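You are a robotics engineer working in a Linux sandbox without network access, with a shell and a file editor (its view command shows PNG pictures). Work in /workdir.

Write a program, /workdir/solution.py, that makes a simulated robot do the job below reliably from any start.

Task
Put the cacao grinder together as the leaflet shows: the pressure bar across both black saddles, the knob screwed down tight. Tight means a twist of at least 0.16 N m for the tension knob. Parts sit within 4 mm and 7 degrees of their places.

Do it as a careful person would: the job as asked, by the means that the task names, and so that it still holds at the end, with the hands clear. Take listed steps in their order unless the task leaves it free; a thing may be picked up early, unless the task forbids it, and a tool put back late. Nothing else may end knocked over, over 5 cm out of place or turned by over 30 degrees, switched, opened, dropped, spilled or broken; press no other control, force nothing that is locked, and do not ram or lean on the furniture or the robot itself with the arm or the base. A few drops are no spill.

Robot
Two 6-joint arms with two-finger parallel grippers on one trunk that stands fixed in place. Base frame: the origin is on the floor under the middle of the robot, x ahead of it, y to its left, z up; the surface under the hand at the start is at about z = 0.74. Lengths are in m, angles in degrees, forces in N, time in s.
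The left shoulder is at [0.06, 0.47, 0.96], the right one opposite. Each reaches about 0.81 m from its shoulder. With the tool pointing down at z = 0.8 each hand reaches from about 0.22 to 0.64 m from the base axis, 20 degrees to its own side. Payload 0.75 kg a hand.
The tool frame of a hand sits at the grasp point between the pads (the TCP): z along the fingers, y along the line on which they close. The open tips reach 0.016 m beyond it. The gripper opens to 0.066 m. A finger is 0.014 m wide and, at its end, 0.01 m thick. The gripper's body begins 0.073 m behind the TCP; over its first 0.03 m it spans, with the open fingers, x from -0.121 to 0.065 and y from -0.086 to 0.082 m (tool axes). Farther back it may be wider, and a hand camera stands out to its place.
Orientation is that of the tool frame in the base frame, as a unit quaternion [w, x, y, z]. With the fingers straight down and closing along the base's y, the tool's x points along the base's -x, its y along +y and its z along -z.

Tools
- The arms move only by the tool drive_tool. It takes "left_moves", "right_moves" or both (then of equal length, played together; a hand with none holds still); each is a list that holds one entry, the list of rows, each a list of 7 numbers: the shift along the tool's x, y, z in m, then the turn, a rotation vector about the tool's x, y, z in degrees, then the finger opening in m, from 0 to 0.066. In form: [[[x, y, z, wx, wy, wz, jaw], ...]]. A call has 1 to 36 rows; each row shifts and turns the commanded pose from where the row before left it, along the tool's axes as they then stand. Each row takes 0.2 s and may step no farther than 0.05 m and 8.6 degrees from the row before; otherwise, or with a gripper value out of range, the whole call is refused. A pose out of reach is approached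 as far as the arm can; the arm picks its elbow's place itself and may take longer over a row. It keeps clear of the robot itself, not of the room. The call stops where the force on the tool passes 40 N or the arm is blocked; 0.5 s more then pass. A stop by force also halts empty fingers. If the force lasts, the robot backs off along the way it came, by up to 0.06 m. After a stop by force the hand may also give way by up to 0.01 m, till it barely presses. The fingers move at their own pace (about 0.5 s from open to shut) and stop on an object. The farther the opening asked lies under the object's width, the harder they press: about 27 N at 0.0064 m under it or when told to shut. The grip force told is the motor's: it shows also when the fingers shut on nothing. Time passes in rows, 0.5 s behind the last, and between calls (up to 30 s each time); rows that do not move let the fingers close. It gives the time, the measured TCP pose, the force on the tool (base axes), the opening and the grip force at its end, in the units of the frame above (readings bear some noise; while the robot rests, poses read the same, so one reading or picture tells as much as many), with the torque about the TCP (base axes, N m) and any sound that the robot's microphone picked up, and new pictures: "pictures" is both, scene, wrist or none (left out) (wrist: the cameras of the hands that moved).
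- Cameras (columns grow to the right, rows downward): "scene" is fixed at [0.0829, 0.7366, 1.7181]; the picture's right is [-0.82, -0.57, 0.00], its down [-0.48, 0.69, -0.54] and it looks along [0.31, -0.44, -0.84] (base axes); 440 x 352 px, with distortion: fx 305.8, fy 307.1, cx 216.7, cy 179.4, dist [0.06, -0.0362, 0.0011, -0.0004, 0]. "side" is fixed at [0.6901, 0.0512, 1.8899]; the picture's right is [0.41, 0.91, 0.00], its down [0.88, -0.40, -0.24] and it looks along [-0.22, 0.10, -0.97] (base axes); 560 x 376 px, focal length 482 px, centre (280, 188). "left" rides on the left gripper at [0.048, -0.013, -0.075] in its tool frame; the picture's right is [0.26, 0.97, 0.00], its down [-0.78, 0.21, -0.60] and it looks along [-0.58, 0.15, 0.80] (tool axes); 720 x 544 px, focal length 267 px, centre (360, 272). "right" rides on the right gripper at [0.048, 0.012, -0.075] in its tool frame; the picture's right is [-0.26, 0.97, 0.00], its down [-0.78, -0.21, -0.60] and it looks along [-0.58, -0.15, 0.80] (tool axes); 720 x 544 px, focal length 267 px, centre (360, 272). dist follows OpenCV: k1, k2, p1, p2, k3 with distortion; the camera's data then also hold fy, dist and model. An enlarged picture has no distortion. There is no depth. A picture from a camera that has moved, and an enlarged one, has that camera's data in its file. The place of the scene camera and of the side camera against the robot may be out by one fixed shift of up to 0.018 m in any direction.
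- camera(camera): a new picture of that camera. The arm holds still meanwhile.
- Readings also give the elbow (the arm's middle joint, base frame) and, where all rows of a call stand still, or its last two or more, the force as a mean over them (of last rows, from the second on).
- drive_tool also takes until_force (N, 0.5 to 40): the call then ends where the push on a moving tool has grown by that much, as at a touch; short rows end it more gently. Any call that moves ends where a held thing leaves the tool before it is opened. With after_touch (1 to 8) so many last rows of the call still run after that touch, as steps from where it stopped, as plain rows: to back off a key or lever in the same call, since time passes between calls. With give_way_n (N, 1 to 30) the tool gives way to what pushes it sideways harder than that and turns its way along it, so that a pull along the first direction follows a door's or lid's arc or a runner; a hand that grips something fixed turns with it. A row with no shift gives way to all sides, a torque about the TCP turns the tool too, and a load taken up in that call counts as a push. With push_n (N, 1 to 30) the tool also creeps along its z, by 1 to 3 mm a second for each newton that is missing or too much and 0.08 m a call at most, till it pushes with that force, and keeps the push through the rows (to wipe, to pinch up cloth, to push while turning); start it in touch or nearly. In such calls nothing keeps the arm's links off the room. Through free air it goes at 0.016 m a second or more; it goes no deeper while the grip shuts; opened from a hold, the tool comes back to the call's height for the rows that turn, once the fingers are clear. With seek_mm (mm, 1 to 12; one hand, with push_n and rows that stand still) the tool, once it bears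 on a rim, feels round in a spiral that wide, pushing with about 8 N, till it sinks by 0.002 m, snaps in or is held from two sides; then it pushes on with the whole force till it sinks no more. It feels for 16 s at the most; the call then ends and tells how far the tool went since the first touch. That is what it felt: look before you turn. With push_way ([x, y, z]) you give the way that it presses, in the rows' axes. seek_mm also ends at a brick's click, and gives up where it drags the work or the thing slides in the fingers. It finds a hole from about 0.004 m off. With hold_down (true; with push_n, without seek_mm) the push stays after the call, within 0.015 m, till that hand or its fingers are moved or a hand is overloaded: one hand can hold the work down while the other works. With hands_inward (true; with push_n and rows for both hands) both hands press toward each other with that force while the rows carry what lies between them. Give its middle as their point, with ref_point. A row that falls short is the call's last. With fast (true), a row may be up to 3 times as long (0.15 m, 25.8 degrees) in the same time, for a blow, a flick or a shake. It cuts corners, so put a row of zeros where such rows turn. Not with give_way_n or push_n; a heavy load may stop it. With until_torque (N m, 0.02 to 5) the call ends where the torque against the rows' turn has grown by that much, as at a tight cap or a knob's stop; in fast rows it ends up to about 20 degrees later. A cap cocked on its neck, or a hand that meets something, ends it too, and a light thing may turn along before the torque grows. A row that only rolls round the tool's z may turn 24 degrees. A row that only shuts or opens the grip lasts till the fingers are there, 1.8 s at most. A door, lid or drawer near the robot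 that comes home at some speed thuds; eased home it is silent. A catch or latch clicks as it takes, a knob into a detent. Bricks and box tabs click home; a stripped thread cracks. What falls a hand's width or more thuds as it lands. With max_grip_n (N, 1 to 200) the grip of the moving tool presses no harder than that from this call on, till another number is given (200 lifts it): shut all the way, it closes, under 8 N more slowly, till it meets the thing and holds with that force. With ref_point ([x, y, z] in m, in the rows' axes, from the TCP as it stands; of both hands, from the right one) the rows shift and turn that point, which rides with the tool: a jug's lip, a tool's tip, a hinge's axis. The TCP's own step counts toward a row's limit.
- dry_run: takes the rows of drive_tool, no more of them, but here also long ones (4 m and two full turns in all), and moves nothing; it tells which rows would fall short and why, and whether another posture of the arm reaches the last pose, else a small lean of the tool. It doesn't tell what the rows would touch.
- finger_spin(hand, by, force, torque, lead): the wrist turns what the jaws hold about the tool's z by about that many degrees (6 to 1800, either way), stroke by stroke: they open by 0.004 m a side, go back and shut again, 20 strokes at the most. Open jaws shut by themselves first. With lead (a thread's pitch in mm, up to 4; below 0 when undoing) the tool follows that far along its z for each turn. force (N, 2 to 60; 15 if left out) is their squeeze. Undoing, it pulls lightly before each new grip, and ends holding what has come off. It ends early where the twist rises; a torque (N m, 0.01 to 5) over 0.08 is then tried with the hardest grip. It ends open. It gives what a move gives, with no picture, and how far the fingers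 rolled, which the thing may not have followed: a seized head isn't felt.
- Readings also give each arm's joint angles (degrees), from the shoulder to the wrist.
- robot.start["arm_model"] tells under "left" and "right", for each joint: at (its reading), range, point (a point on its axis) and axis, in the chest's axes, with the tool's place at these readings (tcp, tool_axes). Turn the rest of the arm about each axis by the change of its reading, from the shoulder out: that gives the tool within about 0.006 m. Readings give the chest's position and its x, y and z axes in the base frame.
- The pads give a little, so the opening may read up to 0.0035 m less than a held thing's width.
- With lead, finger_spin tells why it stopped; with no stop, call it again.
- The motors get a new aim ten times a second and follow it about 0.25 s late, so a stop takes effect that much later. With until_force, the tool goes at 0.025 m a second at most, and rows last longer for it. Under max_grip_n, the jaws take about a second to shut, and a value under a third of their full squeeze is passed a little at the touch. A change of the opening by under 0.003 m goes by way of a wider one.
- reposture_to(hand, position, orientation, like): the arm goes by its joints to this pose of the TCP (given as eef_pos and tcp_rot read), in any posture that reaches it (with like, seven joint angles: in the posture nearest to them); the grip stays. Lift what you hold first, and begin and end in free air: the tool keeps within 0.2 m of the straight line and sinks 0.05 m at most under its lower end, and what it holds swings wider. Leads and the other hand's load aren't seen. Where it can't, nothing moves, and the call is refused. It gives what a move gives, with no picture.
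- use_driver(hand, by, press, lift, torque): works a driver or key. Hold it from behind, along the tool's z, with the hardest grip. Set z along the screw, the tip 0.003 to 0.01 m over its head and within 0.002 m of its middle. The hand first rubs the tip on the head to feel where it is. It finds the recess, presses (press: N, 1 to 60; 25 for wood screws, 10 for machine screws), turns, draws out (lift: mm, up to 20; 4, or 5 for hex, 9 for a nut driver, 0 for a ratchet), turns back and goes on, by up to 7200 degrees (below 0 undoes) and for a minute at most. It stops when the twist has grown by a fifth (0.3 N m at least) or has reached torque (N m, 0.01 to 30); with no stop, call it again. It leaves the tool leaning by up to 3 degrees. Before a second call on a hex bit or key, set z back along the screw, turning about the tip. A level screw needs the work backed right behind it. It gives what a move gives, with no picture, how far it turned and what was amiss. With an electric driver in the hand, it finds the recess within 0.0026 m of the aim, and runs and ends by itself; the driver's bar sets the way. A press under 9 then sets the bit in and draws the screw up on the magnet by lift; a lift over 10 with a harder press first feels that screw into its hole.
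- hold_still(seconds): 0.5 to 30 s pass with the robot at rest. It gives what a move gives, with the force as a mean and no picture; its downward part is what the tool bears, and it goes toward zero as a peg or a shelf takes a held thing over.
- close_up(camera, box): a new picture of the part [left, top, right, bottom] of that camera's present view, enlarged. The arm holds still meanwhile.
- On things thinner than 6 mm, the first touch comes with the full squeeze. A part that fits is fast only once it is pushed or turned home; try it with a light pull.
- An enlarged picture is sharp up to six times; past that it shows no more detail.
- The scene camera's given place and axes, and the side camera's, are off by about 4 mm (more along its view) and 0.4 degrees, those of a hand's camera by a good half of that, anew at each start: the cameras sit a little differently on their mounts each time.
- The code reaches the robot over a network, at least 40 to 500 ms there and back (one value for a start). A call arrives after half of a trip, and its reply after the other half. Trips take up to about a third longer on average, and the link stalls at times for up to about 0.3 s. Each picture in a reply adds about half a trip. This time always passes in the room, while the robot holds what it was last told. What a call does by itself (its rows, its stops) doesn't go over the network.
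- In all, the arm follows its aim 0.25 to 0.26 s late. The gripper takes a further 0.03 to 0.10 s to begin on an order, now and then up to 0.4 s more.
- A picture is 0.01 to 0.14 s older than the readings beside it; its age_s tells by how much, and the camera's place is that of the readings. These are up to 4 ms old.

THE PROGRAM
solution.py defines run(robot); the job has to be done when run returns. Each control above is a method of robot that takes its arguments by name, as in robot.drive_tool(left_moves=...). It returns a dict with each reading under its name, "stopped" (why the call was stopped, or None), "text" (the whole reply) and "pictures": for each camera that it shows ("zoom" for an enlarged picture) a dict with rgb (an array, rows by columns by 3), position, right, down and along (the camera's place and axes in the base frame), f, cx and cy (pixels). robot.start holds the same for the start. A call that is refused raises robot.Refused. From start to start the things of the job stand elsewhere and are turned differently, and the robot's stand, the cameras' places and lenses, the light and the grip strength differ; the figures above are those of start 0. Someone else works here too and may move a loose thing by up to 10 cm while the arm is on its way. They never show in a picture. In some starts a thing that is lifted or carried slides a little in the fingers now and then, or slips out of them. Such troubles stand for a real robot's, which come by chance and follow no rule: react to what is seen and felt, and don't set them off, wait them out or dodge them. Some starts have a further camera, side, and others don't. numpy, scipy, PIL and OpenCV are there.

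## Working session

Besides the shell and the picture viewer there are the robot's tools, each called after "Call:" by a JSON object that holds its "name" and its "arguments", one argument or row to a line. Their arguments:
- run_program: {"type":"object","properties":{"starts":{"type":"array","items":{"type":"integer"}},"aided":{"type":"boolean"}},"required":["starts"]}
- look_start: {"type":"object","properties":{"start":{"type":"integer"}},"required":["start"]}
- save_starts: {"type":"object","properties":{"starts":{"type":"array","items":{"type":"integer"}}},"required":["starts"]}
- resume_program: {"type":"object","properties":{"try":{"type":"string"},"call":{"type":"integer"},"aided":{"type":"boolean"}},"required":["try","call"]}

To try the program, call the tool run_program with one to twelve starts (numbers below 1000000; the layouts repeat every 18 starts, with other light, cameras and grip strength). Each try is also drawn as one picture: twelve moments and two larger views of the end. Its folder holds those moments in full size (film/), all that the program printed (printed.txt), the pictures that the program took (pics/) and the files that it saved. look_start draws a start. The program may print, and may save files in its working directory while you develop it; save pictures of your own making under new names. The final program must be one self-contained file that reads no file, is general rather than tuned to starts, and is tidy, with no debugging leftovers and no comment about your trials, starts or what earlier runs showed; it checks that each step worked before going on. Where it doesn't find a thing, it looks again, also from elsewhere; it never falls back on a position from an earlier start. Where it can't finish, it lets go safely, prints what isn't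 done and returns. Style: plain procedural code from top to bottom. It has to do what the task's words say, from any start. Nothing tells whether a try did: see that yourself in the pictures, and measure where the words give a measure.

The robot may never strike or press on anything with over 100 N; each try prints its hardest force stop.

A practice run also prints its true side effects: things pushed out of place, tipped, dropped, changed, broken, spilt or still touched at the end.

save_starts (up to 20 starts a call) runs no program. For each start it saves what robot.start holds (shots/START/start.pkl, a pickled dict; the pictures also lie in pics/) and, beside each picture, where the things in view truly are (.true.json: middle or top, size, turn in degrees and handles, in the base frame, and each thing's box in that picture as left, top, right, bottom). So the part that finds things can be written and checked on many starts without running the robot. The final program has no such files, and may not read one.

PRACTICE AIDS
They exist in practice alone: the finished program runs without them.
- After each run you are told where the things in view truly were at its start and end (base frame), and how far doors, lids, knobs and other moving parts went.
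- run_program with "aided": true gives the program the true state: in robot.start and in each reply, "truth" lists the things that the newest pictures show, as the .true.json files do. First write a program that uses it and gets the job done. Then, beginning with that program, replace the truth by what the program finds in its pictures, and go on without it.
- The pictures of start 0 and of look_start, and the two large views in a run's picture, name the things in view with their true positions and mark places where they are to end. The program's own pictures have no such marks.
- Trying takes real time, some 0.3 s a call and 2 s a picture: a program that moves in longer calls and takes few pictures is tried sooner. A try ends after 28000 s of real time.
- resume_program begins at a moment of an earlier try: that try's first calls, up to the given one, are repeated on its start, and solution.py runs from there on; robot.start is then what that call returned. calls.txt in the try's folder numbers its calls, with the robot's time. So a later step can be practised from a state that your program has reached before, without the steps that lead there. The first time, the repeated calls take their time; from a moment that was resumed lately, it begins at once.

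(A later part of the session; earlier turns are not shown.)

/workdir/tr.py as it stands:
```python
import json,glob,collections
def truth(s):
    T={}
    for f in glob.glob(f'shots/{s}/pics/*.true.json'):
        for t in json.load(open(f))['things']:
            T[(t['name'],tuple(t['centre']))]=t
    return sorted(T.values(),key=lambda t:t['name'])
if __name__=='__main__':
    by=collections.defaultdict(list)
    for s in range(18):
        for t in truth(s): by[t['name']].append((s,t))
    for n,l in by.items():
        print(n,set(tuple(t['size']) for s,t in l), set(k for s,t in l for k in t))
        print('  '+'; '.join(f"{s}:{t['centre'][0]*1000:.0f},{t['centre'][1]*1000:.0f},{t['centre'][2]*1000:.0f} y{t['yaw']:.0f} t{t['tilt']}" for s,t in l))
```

Call:
{"name": "run_program", "arguments": {
  "starts": [0],
  "aided": true
}}

```text
start 0: the program ran to its end; ended at 3 s after 5 calls; force stops 0; side effects: none; picture: runs/002_start0/film.png
truly, at the start (base frame, m): grinder base middle [0.525, 0.322, 0.858], turned 86.0 degrees; grinder drum middle [0.568, 0.579, 0.79], turned -157.0 degrees; thrust ring middle [0.293, 0.5, 0.758], turned -142.0 degrees; runner cradle middle [0.544, 0.112, 0.783], turned -90.0 degrees; stone runner middle [0.398, 0.536, 0.78], turned 98.0 degrees; runner saddle middle [0.405, -0.085, 0.766], turned 89.0 degrees; drum scraper middle [0.639, -0.08, 0.758], turned -67.0 degrees; spring seat middle [0.296, 0.56, 0.758], turned 144.0 degrees; stone runner middle [0.385, 0.742, 0.78], turned -11.0 degrees; runner saddle middle [0.511, -0.14, 0.759], turned 49.0 degrees; drum scraper middle [0.472, -0.033, 0.759], turned -125.0 degrees; spring seat middle [0.362, -0.011, 0.758], turned 106.0 degrees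; pressure bar middle [0.333, 0.17, 0.759], turned -117.0 degrees; pressure spring middle [0.303, 0.394, 0.764], turned -92.0 degrees; tension knob middle [0.294, 0.349, 0.766], turned -111.0 degrees; scraper holder middle [0.554, -0.033, 0.774], turned -90.0 degrees
truly, at the end (base frame, m): grinder base middle [0.525, 0.322, 0.858], turned 86.0 degrees; grinder drum middle [0.568, 0.579, 0.79], turned -157.0 degrees; thrust ring middle [0.293, 0.5, 0.758], turned -142.0 degrees; runner cradle middle [0.544, 0.112, 0.783], turned -90.0 degrees; stone runner middle [0.398, 0.536, 0.78], turned 98.0 degrees; runner saddle middle [0.405, -0.085, 0.766], turned 89.0 degrees; drum scraper middle [0.639, -0.08, 0.758], turned -67.0 degrees; spring seat middle [0.296, 0.56, 0.758], turned 144.0 degrees; stone runner middle [0.385, 0.742, 0.78], turned -11.0 degrees; runner saddle middle [0.511, -0.14, 0.759], turned 49.0 degrees; drum scraper middle [0.472, -0.033, 0.759], turned -125.0 degrees; spring seat middle [0.362, -0.011, 0.758], turned 106.0 degrees; pressure bar middle [0.333, 0.17, 0.759], turned -117.0 degrees; pressure spring middle [0.303, 0.394, 0.764], turned -92.0 degrees; tension knob middle [0.294, 0.349, 0.766], turned -111.0 degrees; scraper holder middle [0.554, -0.033, 0.774], turned -90.0 degrees
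3.60 times; it has an f, cx and cy of its own
{'position': array([0.2342, 0.203 , 1.2208]), 'right': array([-0.2572,  0.9663,  0.0085]), 'down': array([0.7781, 0.2019, 0.5948]), 'along': array([ 0.5731,  0.1597, -0.8038]), 'f': 1921.5, 'cx': 0.0, 'cy': -343.6, 'age_s': 0.039, 'rgb': (544, 720, 3)}
```

```bash
cd /workdir; ls -R runs/002_start0; cat runs/002_start0/printed.txt runs/002_start0/calls.txt; python3 -c "
import cv2,glob
f=sorted(glob.glob('runs/002_start0/pics/*zoom*.png'))
print(f)
im=cv2.imread(f[0]); cv2.imwrite('pics/leaf0.png',cv2.resize(im[::-1,::-1],None,fx=2,fy=2,interpolation=cv2.INTER_CUBIC))
"
```

```text
runs/002_start0:
calls.txt
film
film.png
pics
printed.txt
solution.py

runs/002_start0/film:
00_0s.png
01_0s.png
02_0s.png
03_0s.png
04_0s.png
05_0s.png
06_3s.png
07_3s.png
08_3s.png
09_3s.png
10_3s.png
11_3s.png

runs/002_start0/pics:
000_left.json
000_left.png
000_right.json
000_right.png
000_scene.json
000_scene.png
000_side.json
000_side.png
001_zoom.json
001_zoom.png
002_zoom.json
002_zoom.png
003_zoom.json
003_zoom.png
004_zoom.json
004_zoom.png
005_zoom.json
005_zoom.png
3.60 times; it has an f, cx and cy of its own
{'position': array([0.2342, 0.203 , 1.2208]), 'right': array([-0.2572,  0.9663,  0.0085]), 'down': array([0.7781, 0.2019, 0.5948]), 'along': array([ 0.5731,  0.1597, -0.8038]), 'f': 1921.5, 'cx': 0.0, 'cy': -343.6, 'age_s': 0.039, 'rgb': (544, 720, 3)}
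1 0.2 s close_up
2 0.7 s close_up
3 1.2 s close_up
4 1.7 s close_up
5 2.2 s close_up
['runs/002_start0/pics/001_zoom.png', 'runs/002_start0/pics/002_zoom.png', 'runs/002_start0/pics/003_zoom.png', 'runs/002_start0/pics/004_zoom.png', 'runs/002_start0/pics/005_zoom.png']
```

View /workdir/pics/leaf0.png

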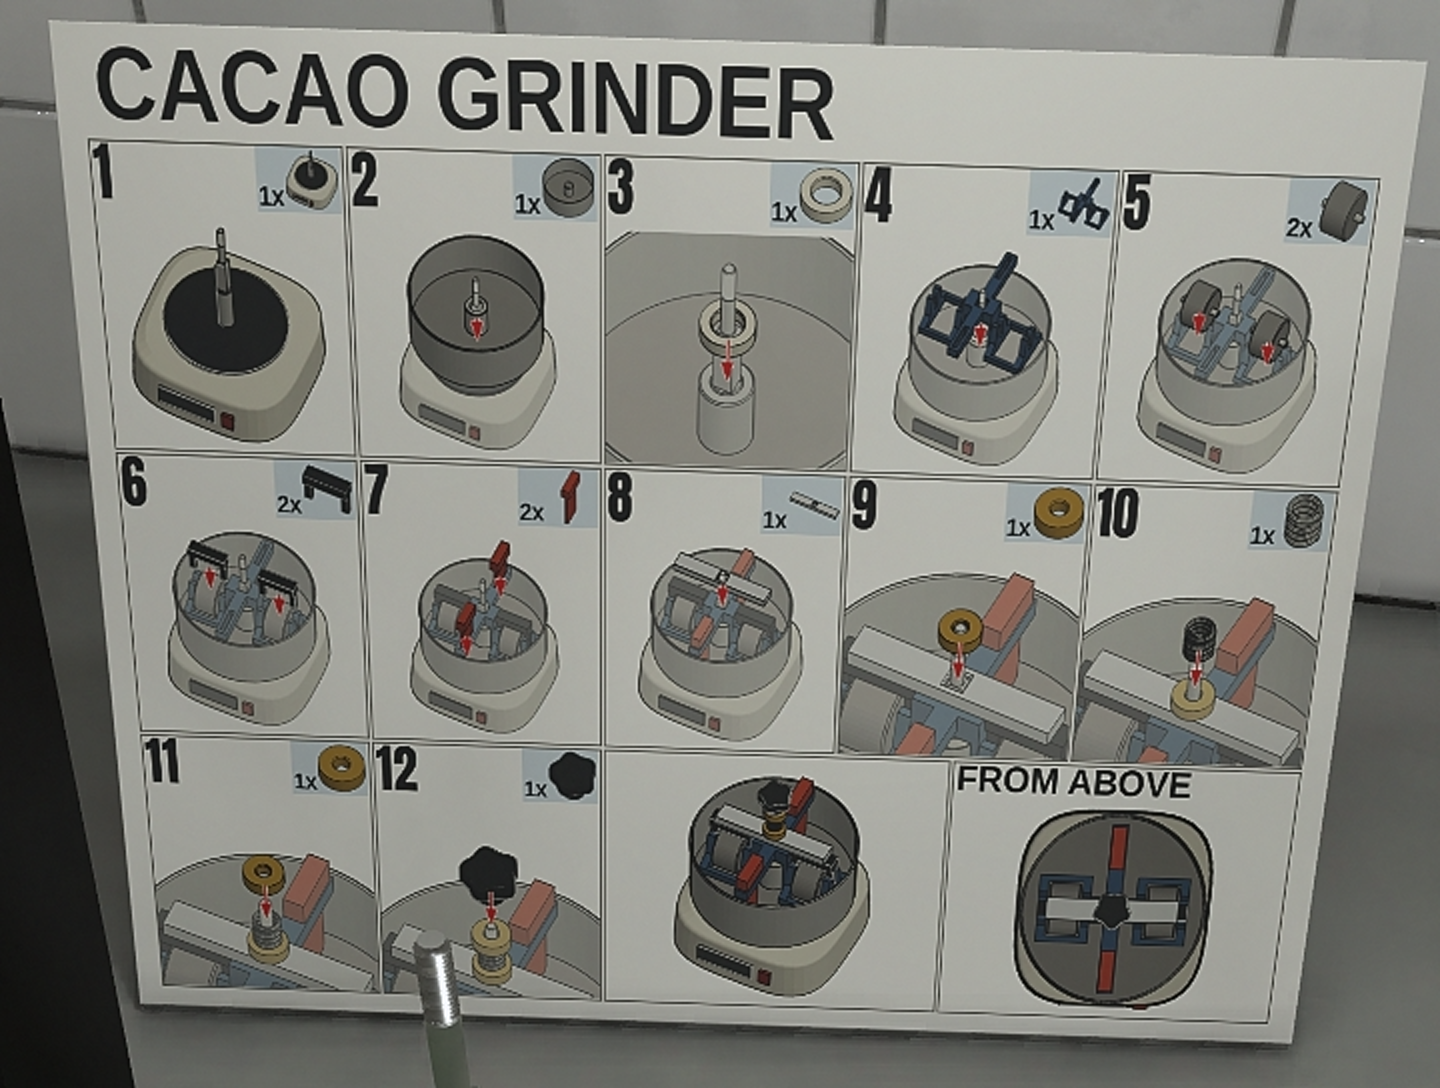

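```bash
cd /workdir; python3 -c "
import cv2,glob,numpy as np
f=sorted(glob.glob('runs/002_start0/pics/*zoom*.png'))
im=[cv2.imread(x)[::-1,::-1] for x in f[1:]]
cv2.imwrite('pics/leaf1.png',np.vstack([np.hstack([im[1],im[0]]),np.hstack([im[3],im[2]])]))
"
```

```text
(no output)
```

View /workdir/pics/leaf1.png

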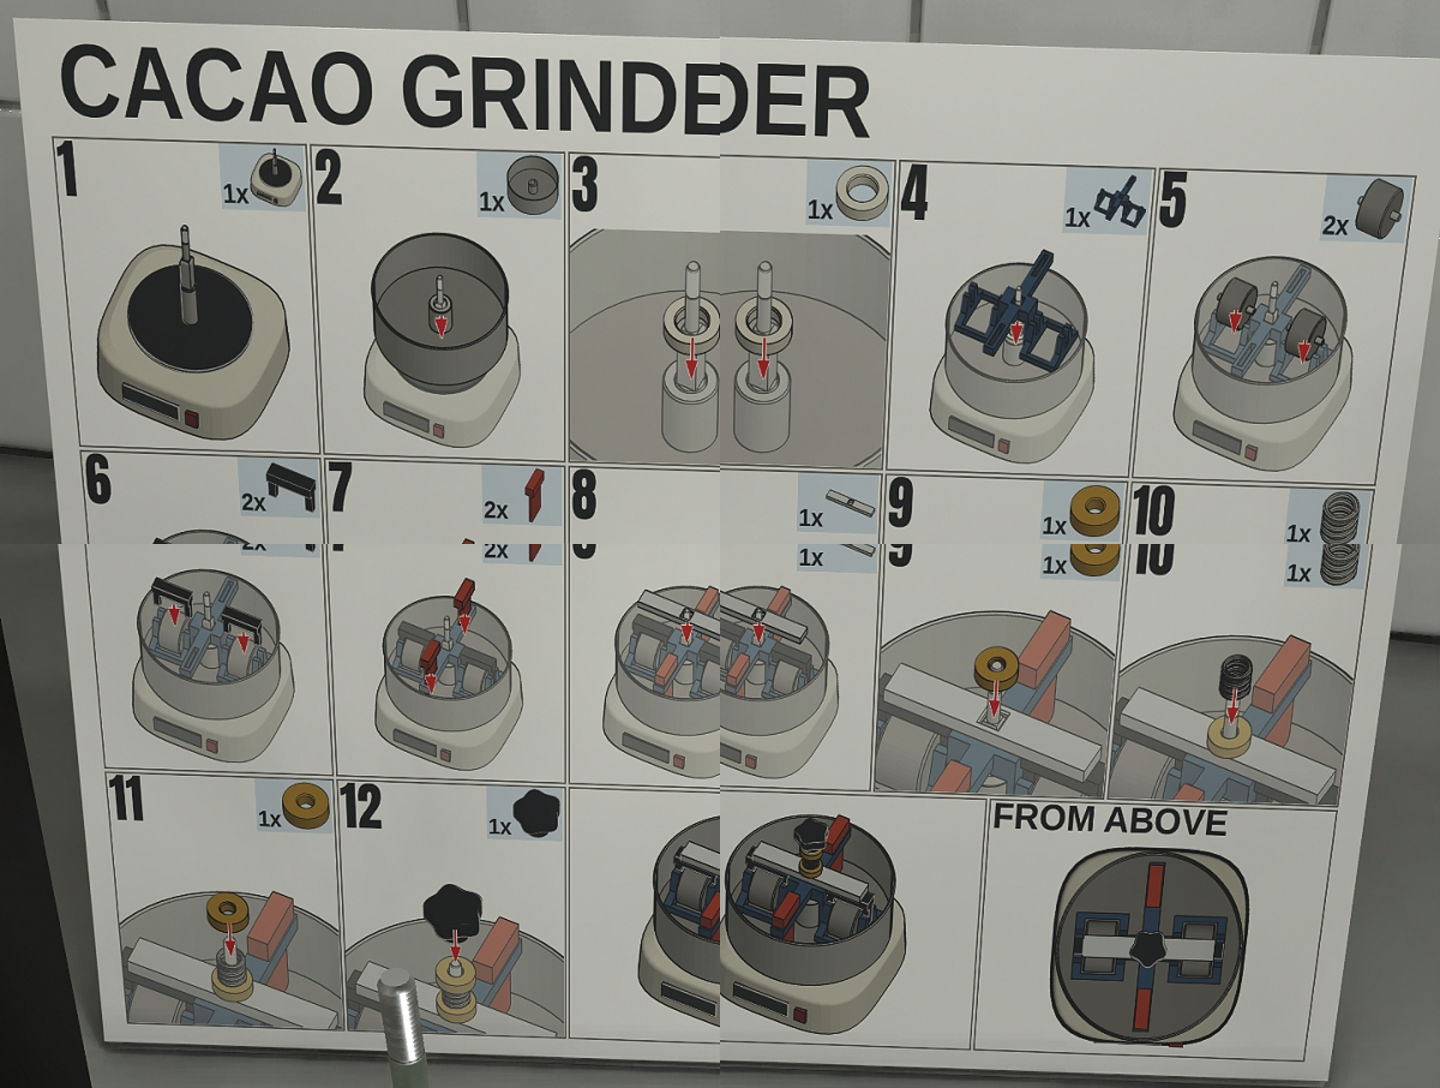

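View /workdir/runs/002_start0/film.png

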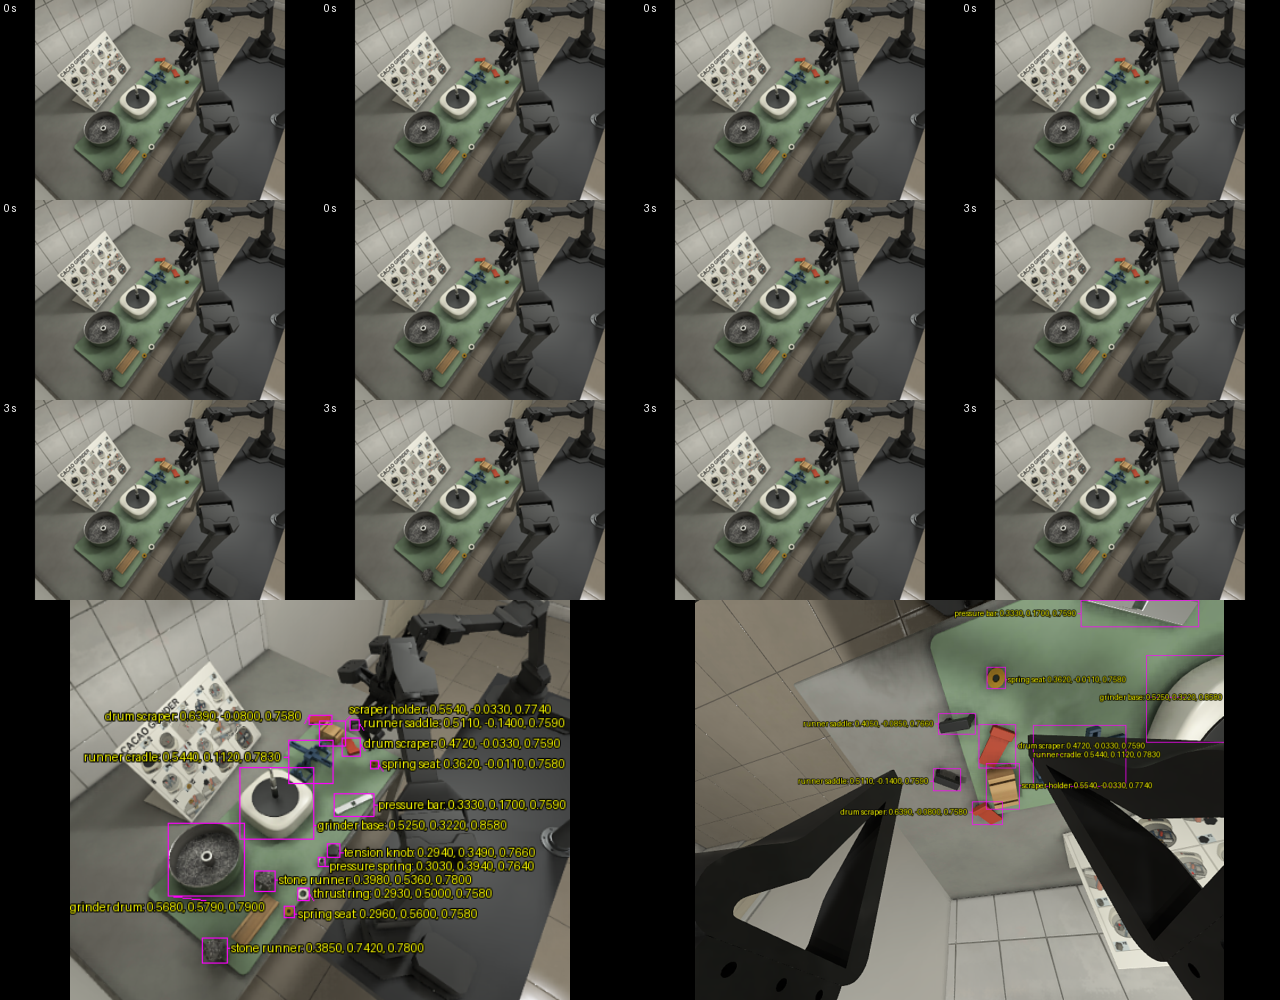

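```bash
cd /workdir; cat > solution.py <<'E'
import numpy as np, cv2, time, os, sys
from scipy.spatial.transform import Rotation as Rot
def pose(r,h):
    q=r[h+'_tcp_rot']; T=np.eye(4); T[:3,:3]=Rot.from_quat([q[1],q[2],q[3],q[0]]).as_matrix(); T[:3,3]=r[h+'_eef_pos']; return T
def run(robot):
    print(os.getcwd(), os.listdir('.'), os.cpu_count(), os.path.exists('/workdir/tr.py'), time.time())
    print([a for a in dir(robot) if not a.startswith('__')])
    t0=time.time(); A=np.random.rand(1500,1500); B=A@A; print('matmul',time.time()-t0)
    t0=time.time(); s=0
    for i in range(3000000): s+=i
    print('loop',time.time()-t0)
    r=robot.start
    print(r['truth'] if not isinstance(r['truth'],dict) else r['truth'].keys())
    for k in range(3):
        t0=time.time()
        r=robot.drive_tool(left_moves=[[[0,0,0,0,0,0,0.066]]*2]); print(r['left_eef_pos'],r['left_tcp_rot'],time.time()-t0)
    print(r['text']); print(r.keys())
    for d in [0.02,-0.02,0.02,-0.02,0.001,0.001,0.001,0.001,0.001,-0.001,-0.001,-0.001,-0.001,-0.001]:
        t0=time.time()
        r=robot.drive_tool(left_moves=[[[d,0,0,0,0,0,0.066]]]); print(d,r['t'],r['left_eef_pos'],r['left_tcp_rot'],r['left_joint angles'],r['left_wrist_force'],time.time()-t0)
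    t0=time.time()
    r=robot.dry_run(left_moves=[[[-0.4,0,0,0,0,0,0.066]]]); print(r['text'],r.keys(),time.time()-t0)
    t0=time.time()
    r=robot.camera(camera='left'); print(r['text'],r.keys(),time.time()-t0)
    t0=time.time()
    r=robot.close_up(camera='left',box=[300,200,420,290]); print(r['text'],r.keys(),time.time()-t0)
    t0=time.time()
    r=robot.drive_tool(left_moves=[[[0,0.003,0,0,0,0,0.066]]*30],pictures='wrist'); print(r['text'],time.time()-t0)
    t0=time.time()
    r=robot.drive_tool(left_moves=[[[0,-0.003,0,0,0,0,0.066]]*30]); print(time.time()-t0)
    print(time.time())
E
```

```text
(no output)
```

Call:
{"name": "run_program", "arguments": {
  "starts": [0,1,2],
  "aided": true
}}

```text
start 0: the program ran to its end; ended at 34 s after 22 calls; force stops 0; side effects: none; picture: runs/003_start0/film.png
truly, at the start (base frame, m): grinder base middle [0.525, 0.322, 0.858], turned 86.0 degrees; grinder drum middle [0.568, 0.579, 0.79], turned -157.0 degrees; thrust ring middle [0.293, 0.5, 0.758], turned -142.0 degrees; runner cradle middle [0.544, 0.112, 0.783], turned -90.0 degrees; stone runner middle [0.398, 0.536, 0.78], turned 98.0 degrees; runner saddle middle [0.405, -0.085, 0.766], turned 89.0 degrees; drum scraper middle [0.639, -0.08, 0.758], turned -67.0 degrees; spring seat middle [0.296, 0.56, 0.758], turned 144.0 degrees; stone runner middle [0.385, 0.742, 0.78], turned -11.0 degrees; runner saddle middle [0.511, -0.14, 0.759], turned 49.0 degrees; drum scraper middle [0.472, -0.033, 0.759], turned -125.0 degrees; spring seat middle [0.362, -0.011, 0.758], turned 106.0 degrees; pressure bar middle [0.333, 0.17, 0.759], turned -117.0 degrees; pressure spring middle [0.303, 0.394, 0.764], turned -92.0 degrees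; tension knob middle [0.294, 0.349, 0.766], turned -111.0 degrees; scraper holder middle [0.554, -0.033, 0.774], turned -90.0 degrees
truly, at the end (base frame, m): grinder base middle [0.525, 0.322, 0.858], turned 86.0 degrees; grinder drum middle [0.568, 0.579, 0.79], turned -157.0 degrees; thrust ring middle [0.293, 0.5, 0.758], turned -142.0 degrees; runner cradle middle [0.544, 0.112, 0.783], turned -90.0 degrees; stone runner middle [0.398, 0.536, 0.78], turned 98.0 degrees; runner saddle middle [0.405, -0.085, 0.766], turned 89.0 degrees; drum scraper middle [0.639, -0.08, 0.758], turned -67.0 degrees; spring seat middle [0.296, 0.56, 0.758], turned 144.0 degrees; stone runner middle [0.385, 0.742, 0.78], turned -11.0 degrees; runner saddle middle [0.511, -0.14, 0.759], turned 49.0 degrees; drum scraper middle [0.472, -0.033, 0.759], turned -125.0 degrees; spring seat middle [0.362, -0.011, 0.758], turned 106.0 degrees; pressure bar middle [0.333, 0.17, 0.759], turned -117.0 degrees; pressure spring middle [0.303, 0.394, 0.764], turned -92.0 degrees; tension knob middle [0.294, 0.349, 0.766], turned -111.0 degrees; scraper holder middle [0.554, -0.033, 0.774], turned -90.0 degrees
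4138879776001
0.001 11.5 [0.28, 0.2159, 1.1482] [0.0, -0.001, 1.0, 0.0] [49.1, -2.0, 0.0, 75.4, 0.0, 106.7, 49.1] [1.8, -0.6, 1.9] 1.0273675918579102
0.001 12.5 [0.2797, 0.2156, 1.1474] [-0.001, 0.0, 1.0, 0.001] [49.2, -2.0, 0.0, 75.5, 0.0, 106.7, 49.1] [4.3, -3.9, 5.9] 0.573697566986084
0.001 13.6 [0.2788, 0.2154, 1.1464] [-0.002, 0.0, 1.0, 0.003] [49.3, -2.0, 0.0, 75.7, 0.0, 106.7, 49.2] [4.0, -4.5, 5.4] 0.5563337802886963
-0.001 14.6 [0.2786, 0.2154, 1.1462] [-0.003, 0.0, 1.0, 0.003] [49.3, -2.0, 0.0, 75.8, 0.0, 106.7, 49.2] [3.1, -3.7, 2.8] 0.5460009574890137
-0.001 15.7 [0.2786, 0.2153, 1.1462] [-0.003, 0.0, 1.0, 0.003] [49.3, -2.0, 0.0, 75.8, 0.0, 106.7, 49.3] [-0.9, 0.6, -0.7] 0.564077615737915
-0.001 16.7 [0.2786, 0.2154, 1.1462] [-0.003, 0.0, 1.0, 0.003] [49.3, -2.0, 0.0, 75.8, 0.0, 106.7, 49.3] [-1.0, 0.8, -0.2] 1.0820181369781494
-0.001 17.8 [0.2788, 0.2154, 1.1463] [-0.003, 0.0, 1.0, 0.003] [49.3, -2.0, 0.0, 75.7, 0.0, 106.7, 49.3] [-2.7, 3.2, -4.2] 0.6383919715881348
-0.001 18.8 [0.2796, 0.2161, 1.1466] [-0.002, -0.001, 1.0, 0.002] [49.1, -2.0, 0.0, 75.6, 0.0, 106.7, 49.1] [-6.3, 5.8, -8.3] 0.6999654769897461
left hand would fall short: row 1 (row 1: joint 5 at its end (1 is at the shoulder); short by 0.232 m and 0.0 degrees; no clear posture reaches the last pose from here) dict_keys(['stopped', 'text', 'left hand would fall short', 'truth', 'pictures']) 0.3099961280822754
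taken dict_keys(['stopped', 'text', 'taken', 'truth', 'pictures']) 1.2345404624938965
6.00 times; it has an f, cx and cy of its own dict_keys(['stopped', 'text', '6.00 times; it has an f, cx and cy of its own', 'truth', 'pictures']) 1.0488038063049316
t: 27.1
left_eef_pos: [0.2851, 0.3015, 1.1437]
left_tcp_rot: [-0.007, 0.0, 1.0, 0.004]
left_wrist_force: [7.6, -6.6, 5.1]
left_torque: [-0.08, -0.22, 0.05]
left_gripper_width: 0.0657
left_gripper_force: 0.0
left_joint angles: [36.7, -12.3, 0.0, 87.3, 0.1, 105.9, 36.8]
left_elbow: [0.0558, 0.4737, 1.2658]
right_eef_pos: [0.3483, -0.0621, 1.0329]
right_tcp_rot: [-0.004, -0.001, 1.0, -0.005]
right_wrist_force: [0.2, 0.8, 0.4]
right_torque: [-0.02, 0.06, 0.0]
right_gripper_width: 0.0659
right_gripper_force: 0.1
right_joint angles: [54.7, 31.1, 0.0, 49.9, 0.0, 99.7, 54.6]
right_elbow: [0.1762, -0.3007, 1.1876]
left joints allow a turn about the tool's z of: [210.0, -130.0]
chest position: [0.0002, -0.0001, 0.9602]
chest axes: [[1.0, 0.0, 0.0], [0.0, 1.0, 0.0], [0.0, 0.0, 1.0]] 4.575551748275757
3.924424171447754
1797849670.8650937

start 1: the program ran to its end; ended at 29 s after 22 calls; force stops 0; side effects: none; picture: runs/003_start1/film.png
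truly, at the start (base frame, m): grinder base middle [0.517, 0.167, 0.858], turned -91.0 degrees; grinder drum middle [0.541, 0.47, 0.79], turned -67.0 degrees; thrust ring middle [0.314, 0.154, 0.758], turned 177.0 degrees; runner cradle middle [0.547, -0.049, 0.783], turned -91.0 degrees; stone runner middle [0.341, 0.309, 0.78], turned 10.0 degrees; runner saddle middle [0.418, -0.021, 0.773], turned -91.0 degrees; drum scraper middle [0.526, -0.268, 0.754], turned 76.0 degrees; spring seat middle [0.652, 0.246, 0.758], turned -120.0 degrees; stone runner middle [0.313, 0.427, 0.78], turned 34.0 degrees; runner saddle middle [0.314, -0.117, 0.773], turned 79.0 degrees; drum scraper middle [0.668, -0.107, 0.779], turned -58.0 degrees; spring seat middle [0.674, 0.159, 0.744], turned -176.0 degrees; pressure bar middle [0.356, -0.1, 0.759], turned -91.0 degrees; pressure spring middle [0.311, 0.112, 0.764], turned 12.0 degrees; tension knob middle [0.312, 0.225, 0.766], turned 48.0 degrees; green cutting board middle [0.477, 0.168, 0.747], turned -91.0 degrees
truly, at the end (base frame, m): grinder base middle [0.517, 0.167, 0.858], turned -91.0 degrees; grinder drum middle [0.541, 0.47, 0.79], turned -67.0 degrees; thrust ring middle [0.314, 0.154, 0.758], turned 177.0 degrees; runner cradle middle [0.547, -0.049, 0.783], turned -91.0 degrees; stone runner middle [0.341, 0.309, 0.78], turned 10.0 degrees; runner saddle middle [0.418, -0.021, 0.773], turned -91.0 degrees; drum scraper middle [0.526, -0.268, 0.754], turned 76.0 degrees; spring seat middle [0.652, 0.246, 0.758], turned -120.0 degrees; stone runner middle [0.313, 0.427, 0.78], turned 34.0 degrees; runner saddle middle [0.314, -0.117, 0.773], turned 79.0 degrees; drum scraper middle [0.668, -0.107,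 0.779], turned -58.0 degrees; spring seat middle [0.674, 0.159, 0.744], turned -176.0 degrees; pressure bar middle [0.356, -0.1, 0.759], turned -91.0 degrees; pressure spring middle [0.311, 0.112, 0.764], turned 12.0 degrees; tension knob middle [0.312, 0.225, 0.766], turned 48.0 degrees; green cutting board middle [0.477, 0.168, 0.747], turned -91.0 degrees
.5] [-8.4, 10.7, -5.8] 0.4973609447479248
0.001 9.3 [0.3224, 0.1398, 1.0368] [-0.002, 0.0, 1.0, 0.003] [51.6, 12.5, 0.0, 78.2, 0.0, 89.7, 51.5] [-3.3, 4.7, -1.3] 0.479081392288208
0.001 10.2 [0.3224, 0.1398, 1.0367] [-0.002, 0.0, 1.0, 0.003] [51.6, 12.5, 0.0, 78.2, 0.0, 89.7, 51.5] [-0.1, 0.9, 0.7] 0.4854414463043213
0.001 11.0 [0.3223, 0.1398, 1.0366] [-0.002, 0.0, 1.0, 0.003] [51.6, 12.5, 0.0, 78.2, 0.0, 89.7, 51.5] [-0.3, 1.2, 1.2] 0.46787166595458984
-0.001 11.8 [0.3223, 0.1398, 1.0365] [-0.002, 0.0, 1.0, 0.003] [51.6, 12.5, 0.0, 78.2, 0.0, 89.7, 51.5] [-0.9, 2.3, 0.7] 0.970435619354248
-0.001 12.6 [0.3223, 0.1397, 1.0365] [-0.002, 0.0, 1.0, 0.003] [51.6, 12.5, 0.0, 78.2, 0.0, 89.7, 51.5] [-2.6, 3.9, -1.0] 0.4774510860443115
-0.001 13.5 [0.3223, 0.1396, 1.0366] [-0.002, 0.0, 1.0, 0.003] [51.6, 12.5, 0.0, 78.2, 0.0, 89.7, 51.5] [-7.3, 8.3, -4.2] 0.48036932945251465
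-0.001 14.3 [0.3226, 0.1396, 1.0367] [-0.002, 0.0, 1.0, 0.003] [51.6, 12.5, 0.0, 78.1, 0.0, 89.7, 51.5] [-9.3, 8.6, -4.7] 0.47559404373168945
-0.001 15.1 [0.3236, 0.1392, 1.0365] [-0.002, 0.0, 1.0, 0.003] [51.5, 12.7, 0.0, 77.9, 0.0, 89.7, 51.4] [-8.2, 11.4, -6.5] 0.5131621360778809
left hand would fall short: row 1 (row 1: the arm is stretched; short by 0.242 m and 0.0 degrees; no clear posture reaches the last pose from here) dict_keys(['stopped', 'text', 'left hand would fall short', 'truth', 'pictures']) 0.2485182285308838
taken dict_keys(['stopped', 'text', 'taken', 'truth', 'pictures']) 1.0954077243804932
6.00 times; it has an f, cx and cy of its own dict_keys(['stopped', 'text', '6.00 times; it has an f, cx and cy of its own', 'truth', 'pictures']) 0.7678160667419434
t: 22.3
left_eef_pos: [0.3271, 0.2249, 1.0297]
left_tcp_rot: [-0.01, 0.0, 1.0, 0.01]
left_wrist_force: [10.1, -10.6, 3.6]
left_torque: [0.1, 0.1, 0.04]
left_gripper_width: 0.0661
left_gripper_force: 0.1
left_joint angles: [42.6, 1.9, 0.0, 93.6, 0.0, 86.1, 42.5]
left_elbow: [0.1124, 0.426, 1.2603]
right_eef_pos: [0.3193, -0.1532, 1.0691]
right_tcp_rot: [-0.002, -0.001, 1.0, -0.004]
right_wrist_force: [-0.3, -0.2, -0.3]
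right_torque: [0.04, 0.01, 0.03]
right_gripper_width: 0.0663
right_gripper_force: 0.0
right_joint angles: [50.8, 10.3, 0.0, 75.1, -0.1, 95.1, 50.6]
right_elbow: [0.1329, -0.3828, 1.2452]
left joints allow a turn about the tool's z of: [210.0, -130.0]
chest position: [-0.0001, -0.0001, 0.96]
chest axes: [[1.0, 0.0, 0.0], [0.0, 1.0, 0.0], [0.0, 0.0, 1.0]] 4.603440523147583
3.7641937732696533
1797849668.2526948

start 2: the program ran to its end; ended at 30 s after 22 calls; force stops 0; side effects: none; picture: runs/003_start2/film.png
truly, at the start (base frame, m): grinder base middle [0.515, 0.215, 0.858], turned -90.0 degrees; grinder drum middle [0.577, 0.451, 0.79], turned 99.0 degrees; thrust ring middle [0.413, 0.427, 0.758], turned 177.0 degrees; runner cradle middle [0.551, 0.0, 0.783], turned -90.0 degrees; stone runner middle [0.367, 0.607, 0.78], turned -154.0 degrees; runner saddle middle [0.301, 0.027, 0.766], turned 177.0 degrees; drum scraper middle [0.44, -0.189, 0.759], turned -129.0 degrees; spring seat middle [0.399, 0.378, 0.758], turned 81.0 degrees; stone runner middle [0.318, 0.418, 0.78], turned -22.0 degrees; runner saddle middle [0.632, -0.209, 0.766], turned 146.0 degrees; drum scraper middle [0.466, -0.107, 0.759], turned -36.0 degrees; spring seat middle [0.384, 0.245, 0.758], turned 42.0 degrees; pressure bar middle [0.36, -0.074, 0.759], turned -115.0 degrees; pressure spring middle [0.442, 0.482, 0.764], turned 35.0 degrees; tension knob middle [0.395, 0.033, 0.766], turned -110.0 degrees; scraper holder middle [0.561, -0.145, 0.774], turned -90.0 degrees
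truly, at the end (base frame, m): grinder base middle [0.515, 0.215, 0.858], turned -90.0 degrees; grinder drum middle [0.577, 0.451, 0.79], turned 99.0 degrees; thrust ring middle [0.413, 0.427, 0.758], turned 177.0 degrees; runner cradle middle [0.551, 0.0, 0.783], turned -90.0 degrees; stone runner middle [0.367, 0.607, 0.78], turned -154.0 degrees; runner saddle middle [0.301, 0.027, 0.766], turned 177.0 degrees; drum scraper middle [0.44, -0.189, 0.759], turned -129.0 degrees; spring seat middle [0.399, 0.378, 0.758], turned 81.0 degrees; stone runner middle [0.318, 0.418, 0.78], turned -22.0 degrees; runner saddle middle [0.632, -0.209, 0.766], turned 146.0 degrees; drum scraper middle [0.466, -0.107, 0.759], turned -36.0 degrees; spring seat middle [0.384, 0.245, 0.758], turned 42.0 degrees; pressure bar middle [0.36, -0.074, 0.759], turned -115.0 degrees; pressure spring middle [0.442, 0.482, 0.764], turned 35.0 degrees; tension knob middle [0.395, 0.033, 0.766], turned -110.0 degrees; scraper holder middle [0.561, -0.145, 0.774], turned -90.0 degrees
.8, 9.6, -6.5] 0.5129320621490479
0.001 9.7 [0.2751, 0.0847, 1.0786] [-0.001, 0.001, 1.0, 0.002] [60.8, 17.3, 0.0, 63.2, 0.0, 99.8, 60.7] [-1.2, 3.3, -0.9] 0.4814181327819824
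0.001 10.5 [0.274, 0.0841, 1.0788] [-0.001, 0.001, 1.0, 0.002] [61.0, 17.3, 0.0, 63.2, 0.0, 99.8, 60.8] [3.0, -2.7, 4.2] 0.48014163970947266
0.001 11.4 [0.2738, 0.0841, 1.0786] [-0.001, 0.001, 1.0, 0.002] [61.0, 17.3, 0.0, 63.2, 0.0, 99.7, 60.9] [-0.6, 0.3, 1.6] 0.9424161911010742
-0.001 12.2 [0.2738, 0.0841, 1.0785] [-0.001, 0.001, 1.0, 0.002] [61.0, 17.3, 0.0, 63.2, 0.0, 99.8, 60.9] [1.3, -1.2, 2.4] 0.46372509002685547
-0.001 13.1 [0.2738, 0.0841, 1.0785] [-0.001, 0.001, 1.0, 0.002] [61.0, 17.3, 0.0, 63.2, 0.0, 99.8, 60.9] [-2.5, 3.5, -2.0] 0.47250843048095703
-0.001 13.9 [0.2745, 0.0845, 1.0783] [-0.001, 0.0, 1.0, 0.002] [60.9, 17.3, 0.0, 63.2, 0.0, 99.8, 60.8] [-6.5, 10.2, -7.9] 0.46489596366882324
-0.001 14.8 [0.2754, 0.085, 1.0785] [-0.001, 0.0, 1.0, 0.002] [60.7, 17.4, 0.0, 63.1, 0.0, 99.8, 60.7] [-7.3, 10.7, -6.8] 0.5085406303405762
-0.001 15.6 [0.2759, 0.0847, 1.0796] [-0.001, 0.0, 1.0, 0.001] [60.7, 17.4, 0.0, 62.9, 0.1, 99.9, 60.7] [-6.6, 11.5, -6.3] 0.5355224609375
left hand would fall short: row 1 (row 1: the arm is stretched; short by 0.276 m and 0.0 degrees; no clear posture reaches the last pose from here) dict_keys(['stopped', 'text', 'left hand would fall short', 'truth', 'pictures']) 0.6771144866943359
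taken dict_keys(['stopped', 'text', 'taken', 'truth', 'pictures']) 0.8937399387359619
6.00 times; it has an f, cx and cy of its own dict_keys(['stopped', 'text', '6.00 times; it has an f, cx and cy of its own', 'truth', 'pictures']) 0.7427980899810791
t: 23.0
left_eef_pos: [0.2786, 0.1719, 1.0711]
left_tcp_rot: [-0.009, 0.0, 1.0, 0.011]
left_wrist_force: [6.9, -11.1, 4.5]
left_torque: [0.31, 0.17, 0.04]
left_gripper_width: 0.066
left_gripper_force: 0.1
left_joint angles: [53.7, 3.1, 0.0, 84.1, 0.1, 94.5, 53.7]
left_elbow: [0.1058, 0.4089, 1.2582]
right_eef_pos: [0.3294, -0.1298, 1.0342]
right_tcp_rot: [-0.004, -0.002, 1.0, -0.003]
right_wrist_force: [0.7, 0.6, 0.4]
right_torque: [-0.02, -0.01, -0.02]
right_gripper_width: 0.066
right_gripper_force: 0.0
right_joint angles: [51.6, 15.2, 0.0, 74.8, 0.2, 90.7, 51.3]
right_elbow: [0.1428, -0.3618, 1.2322]
left joints allow a turn about the tool's z of: [220.0, -120.0]
chest position: [0.0001, -0.0, 0.9602]
chest axes: [[1.0, 0.0, 0.0], [0.0, 1.0, 0.0], [0.0, 0.0, 1.0]] 4.456916809082031
3.571995496749878
1797849668.6473787
```

```bash
cd /workdir; ls runs; for d in runs/003* runs/004* runs/005*; do head -1 $d/printed.txt; tail -1 $d/printed.txt; done
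```

```text
002_start0
003_start0
003_start1
003_start2
/workdir/runs/003_start0 ['.link', 'solution.py', 'printed.txt', 'pics'] 2 True 1797849646.4979053
1797849670.8650937
/workdir/runs/003_start1 ['.link', 'solution.py', 'printed.txt', 'pics'] 2 True 1797849646.8769448
1797849668.2526948
/workdir/runs/003_start2 ['.link', 'solution.py', 'printed.txt', 'pics'] 2 True 1797849647.6874945
1797849668.6473787head: cannot open 'runs/004*/printed.txt' for reading: No such file or directory
tail: cannot open 'runs/004*/printed.txt' for reading: No such file or directory
head: cannot open 'runs/005*/printed.txt' for reading: No such file or directory
tail: cannot open 'runs/005*/printed.txt' for reading: No such file or directory
```

```bash
cd /workdir; head -c 7000 runs/003_start0/printed.txt | cut -c1-420 | head -48
```

```text
/workdir/runs/003_start0 ['.link', 'solution.py', 'printed.txt', 'pics'] 2 True 1797849646.4979053
['Refused', '_answer', '_n', 'start']
matmul 0.5210533142089844
loop 0.24951457977294922
[{'name': 'grinder base', 'centre': [0.525, 0.322, 0.858], 'size': [0.2, 0.201, 0.208], 'yaw': 86.0, 'tilt': 0, 'foot_top_z': [0.754, 0.962]}, {'name': 'grinder drum', 'centre': [0.568, 0.579, 0.79], 'size': [0.19, 0.19, 0.072], 'yaw': -157.0, 'tilt': 0, 'foot_top_z': [0.754, 0.826]}, {'name': 'thrust ring', 'centre': [0.293, 0.5, 0.758], 'size': [0.032, 0.032, 0.008], 'yaw': -142.0, 'tilt': 0, 'foot_top_z': [0.754, 
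[0.2819, 0.2153, 1.146] [-0.003, 0.0, 1.0, 0.003] 1.0130183696746826
[0.282, 0.2153, 1.146] [-0.003, 0.0, 1.0, 0.003] 0.6888091564178467
[0.282, 0.2153, 1.1459] [-0.003, 0.0, 1.0, 0.003] 0.7090167999267578
t: 4.2
left_eef_pos: [0.282, 0.2153, 1.1459]
left_tcp_rot: [-0.003, 0.0, 1.0, 0.003]
left_wrist_force: [-0.5, 0.1, 0.2]
left_mean force: [0.05, -0.39, 0.46]
left_torque: [0.11, 0.03, 0.01]
left_gripper_width: 0.0657
left_gripper_force: 0.1
left_joint angles: [48.9, -1.5, 0.0, 75.2, 0.0, 106.8, 48.9]
left_elbow: [0.0923, 0.4288, 1.2605]
right_eef_pos: [0.3483, -0.0622, 1.0334]
right_tcp_rot: [-0.004, 0.0, 1.0, -0.006]
right_wrist_force: [2.3, 2.7, 2.1]
right_mean force: [2.52, 3.34, 2.56]
right_torque: [-0.2, 0.12, 0.04]
right_gripper_width: 0.0659
right_gripper_force: 0.1
right_joint angles: [54.7, 31.1, 0.0, 49.8, 0.0, 99.9, 54.6]
right_elbow: [0.1762, -0.3007, 1.1876]
left joints allow a turn about the tool's z of: [220.0, -120.0]
chest position: [0.0002, -0.0001, 0.9602]
chest axes: [[1.0, 0.0, 0.0], [0.0, 1.0, 0.0], [0.0, 0.0, 1.0]]
dict_keys(['stopped', 'text', 't', 'left_eef_pos', 'left_tcp_rot', 'left_wrist_force', 'left_mean force', 'left_torque', 'left_gripper_width', 'left_gripper_force', 'left_joint angles', 'left_elbow', 'right_eef_pos', 'right_tcp_rot', 'right_wrist_force', 'right_mean force', 'right_torque', 'right_gripper_width', 'right_gripper_force', 'right_joint angles', 'right_elbow', "left joints allow a turn about the tool's z o
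0.02 5.2 [0.2661, 0.2132, 1.1396] [-0.008, 0.0, 1.0, 0.01] [51.2, -2.8, 0.0, 78.0, 0.0, 106.4, 51.2] [8.2, -8.6, 7.6] 0.6851894855499268
-0.02 6.3 [0.2788, 0.2162, 1.1464] [-0.001, 0.0, 1.0, 0.001] [49.2, -2.3, 0.0, 76.0, 0.0, 106.4, 49.2] [-7.4, 7.7, -9.1] 1.225620985031128
0.02 7.3 [0.2665, 0.2123, 1.1404] [-0.008, 0.0, 1.0, 0.01] [51.3, -2.7, 0.0, 77.8, 0.0, 106.4, 51.2] [8.0, -9.1, 7.1] 0.5925171375274658
-0.02 8.4 [0.2787, 0.2163, 1.1476] [0.0, 0.0, 1.0, 0.001] [49.2, -2.3, 0.0, 75.8, 0.0, 106.6, 49.2] [-7.4, 7.1, -8.9] 0.7241017818450928
0.001 9.4 [0.28, 0.2158, 1.1483] [0.0, -0.001, 1.0, 0.0] [49.1, -2.0, 0.0, 75.4, 0.0, 106.7, 49.1] [-2.6, 3.2, -1.7] 0.6009507179260254
0.001 10.5 [0.28, 0.2158, 1.1483] [0.0, -0.001, 1.0, 0.0] [49.1, -2.0, 0.0, 75.4, 0.0, 106.7, 49.1] [-2.4, 2.9, -1.8] 0.574138879776001
0.001 11.5 [0.28, 0.2159, 1.1482] [0.0, -0.001, 1.0, 0.0] [49.1, -2.0, 0.0, 75.4, 0.0, 106.7, 49.1] [1.8, -0.6, 1.9] 1.0273675918579102
0.001 12.5 [0.2797, 0.2156, 1.1474] [-0.001, 0.0, 1.0, 0.001] [49.2, -2.0, 0.0, 75.5, 0.0, 106.7, 49.1] [4.3, -3.9, 5.9] 0.573697566986084
0.001 13.6 [0.2788, 0.2154, 1.1464] [-0.002, 0.0, 1.0, 0.003] [49.3, -2.0, 0.0, 75.7, 0.0, 106.7, 49.2] [4.0, -4.5, 5.4] 0.5563337802886963
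-0.001 14.6 [0.2786, 0.2154, 1.1462] [-0.003, 0.0, 1.0, 0.003] [49.3, -2.0, 0.0, 75.8, 0.0, 106.7, 49.2] [3.1, -3.7, 2.8] 0.5460009574890137
-0.001 15.7 [0.2786, 0.2153, 1.1462] [-0.003, 0.0, 1.0, 0.003] [49.3, -2.0, 0.0, 75.8, 0.0, 106.7, 49.3] [-0.9, 0.6, -0.7] 0.564077615737915
-0.001 16.7 [0.2786, 0.2154, 1.1462] [-0.003, 0.0, 1.0, 0.003] [49.3, -2.0, 0.0, 75.8, 0.0, 106.7, 49.3] [-1.0, 0.8, -0.2] 1.0820181369781494
-0.001 17.8 [0.2788, 0.2154, 1.1463] [-0.003, 0.0, 1.0, 0.003] [49.3, -2.0, 0.0, 75.7, 0.0, 106.7, 49.3] [-2.7, 3.2, -4.2] 0.6383919715881348
-0.001 18.8 [0.2796, 0.2161, 1.1466] [-0.002, -0.001, 1.0, 0.002] [49.1, -2.0, 0.0, 75.6, 0.0, 106.7, 49.1] [-6.3, 5.8, -8.3] 0.6999654769897461
left hand would fall short: row 1 (row 1: joint 5 at its end (1 is at the shoulder); short by 0.232 m and 0.0 degrees; no clear posture reaches the last pose from here) dict_keys(['stopped', 'text', 'left hand would fall short', 'truth', 'pictures']) 0.3099961280822754
taken dict_keys(['stopped', 'text', 'taken', 'truth', 'pictures']) 1.2345404624938965
6.00 times; it has an f, cx and cy of its own dict_keys(['stopped', 'text', '6.00 times; it has an f, cx and cy of its own', 'truth', 'pictures']) 1.0488038063049316
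```

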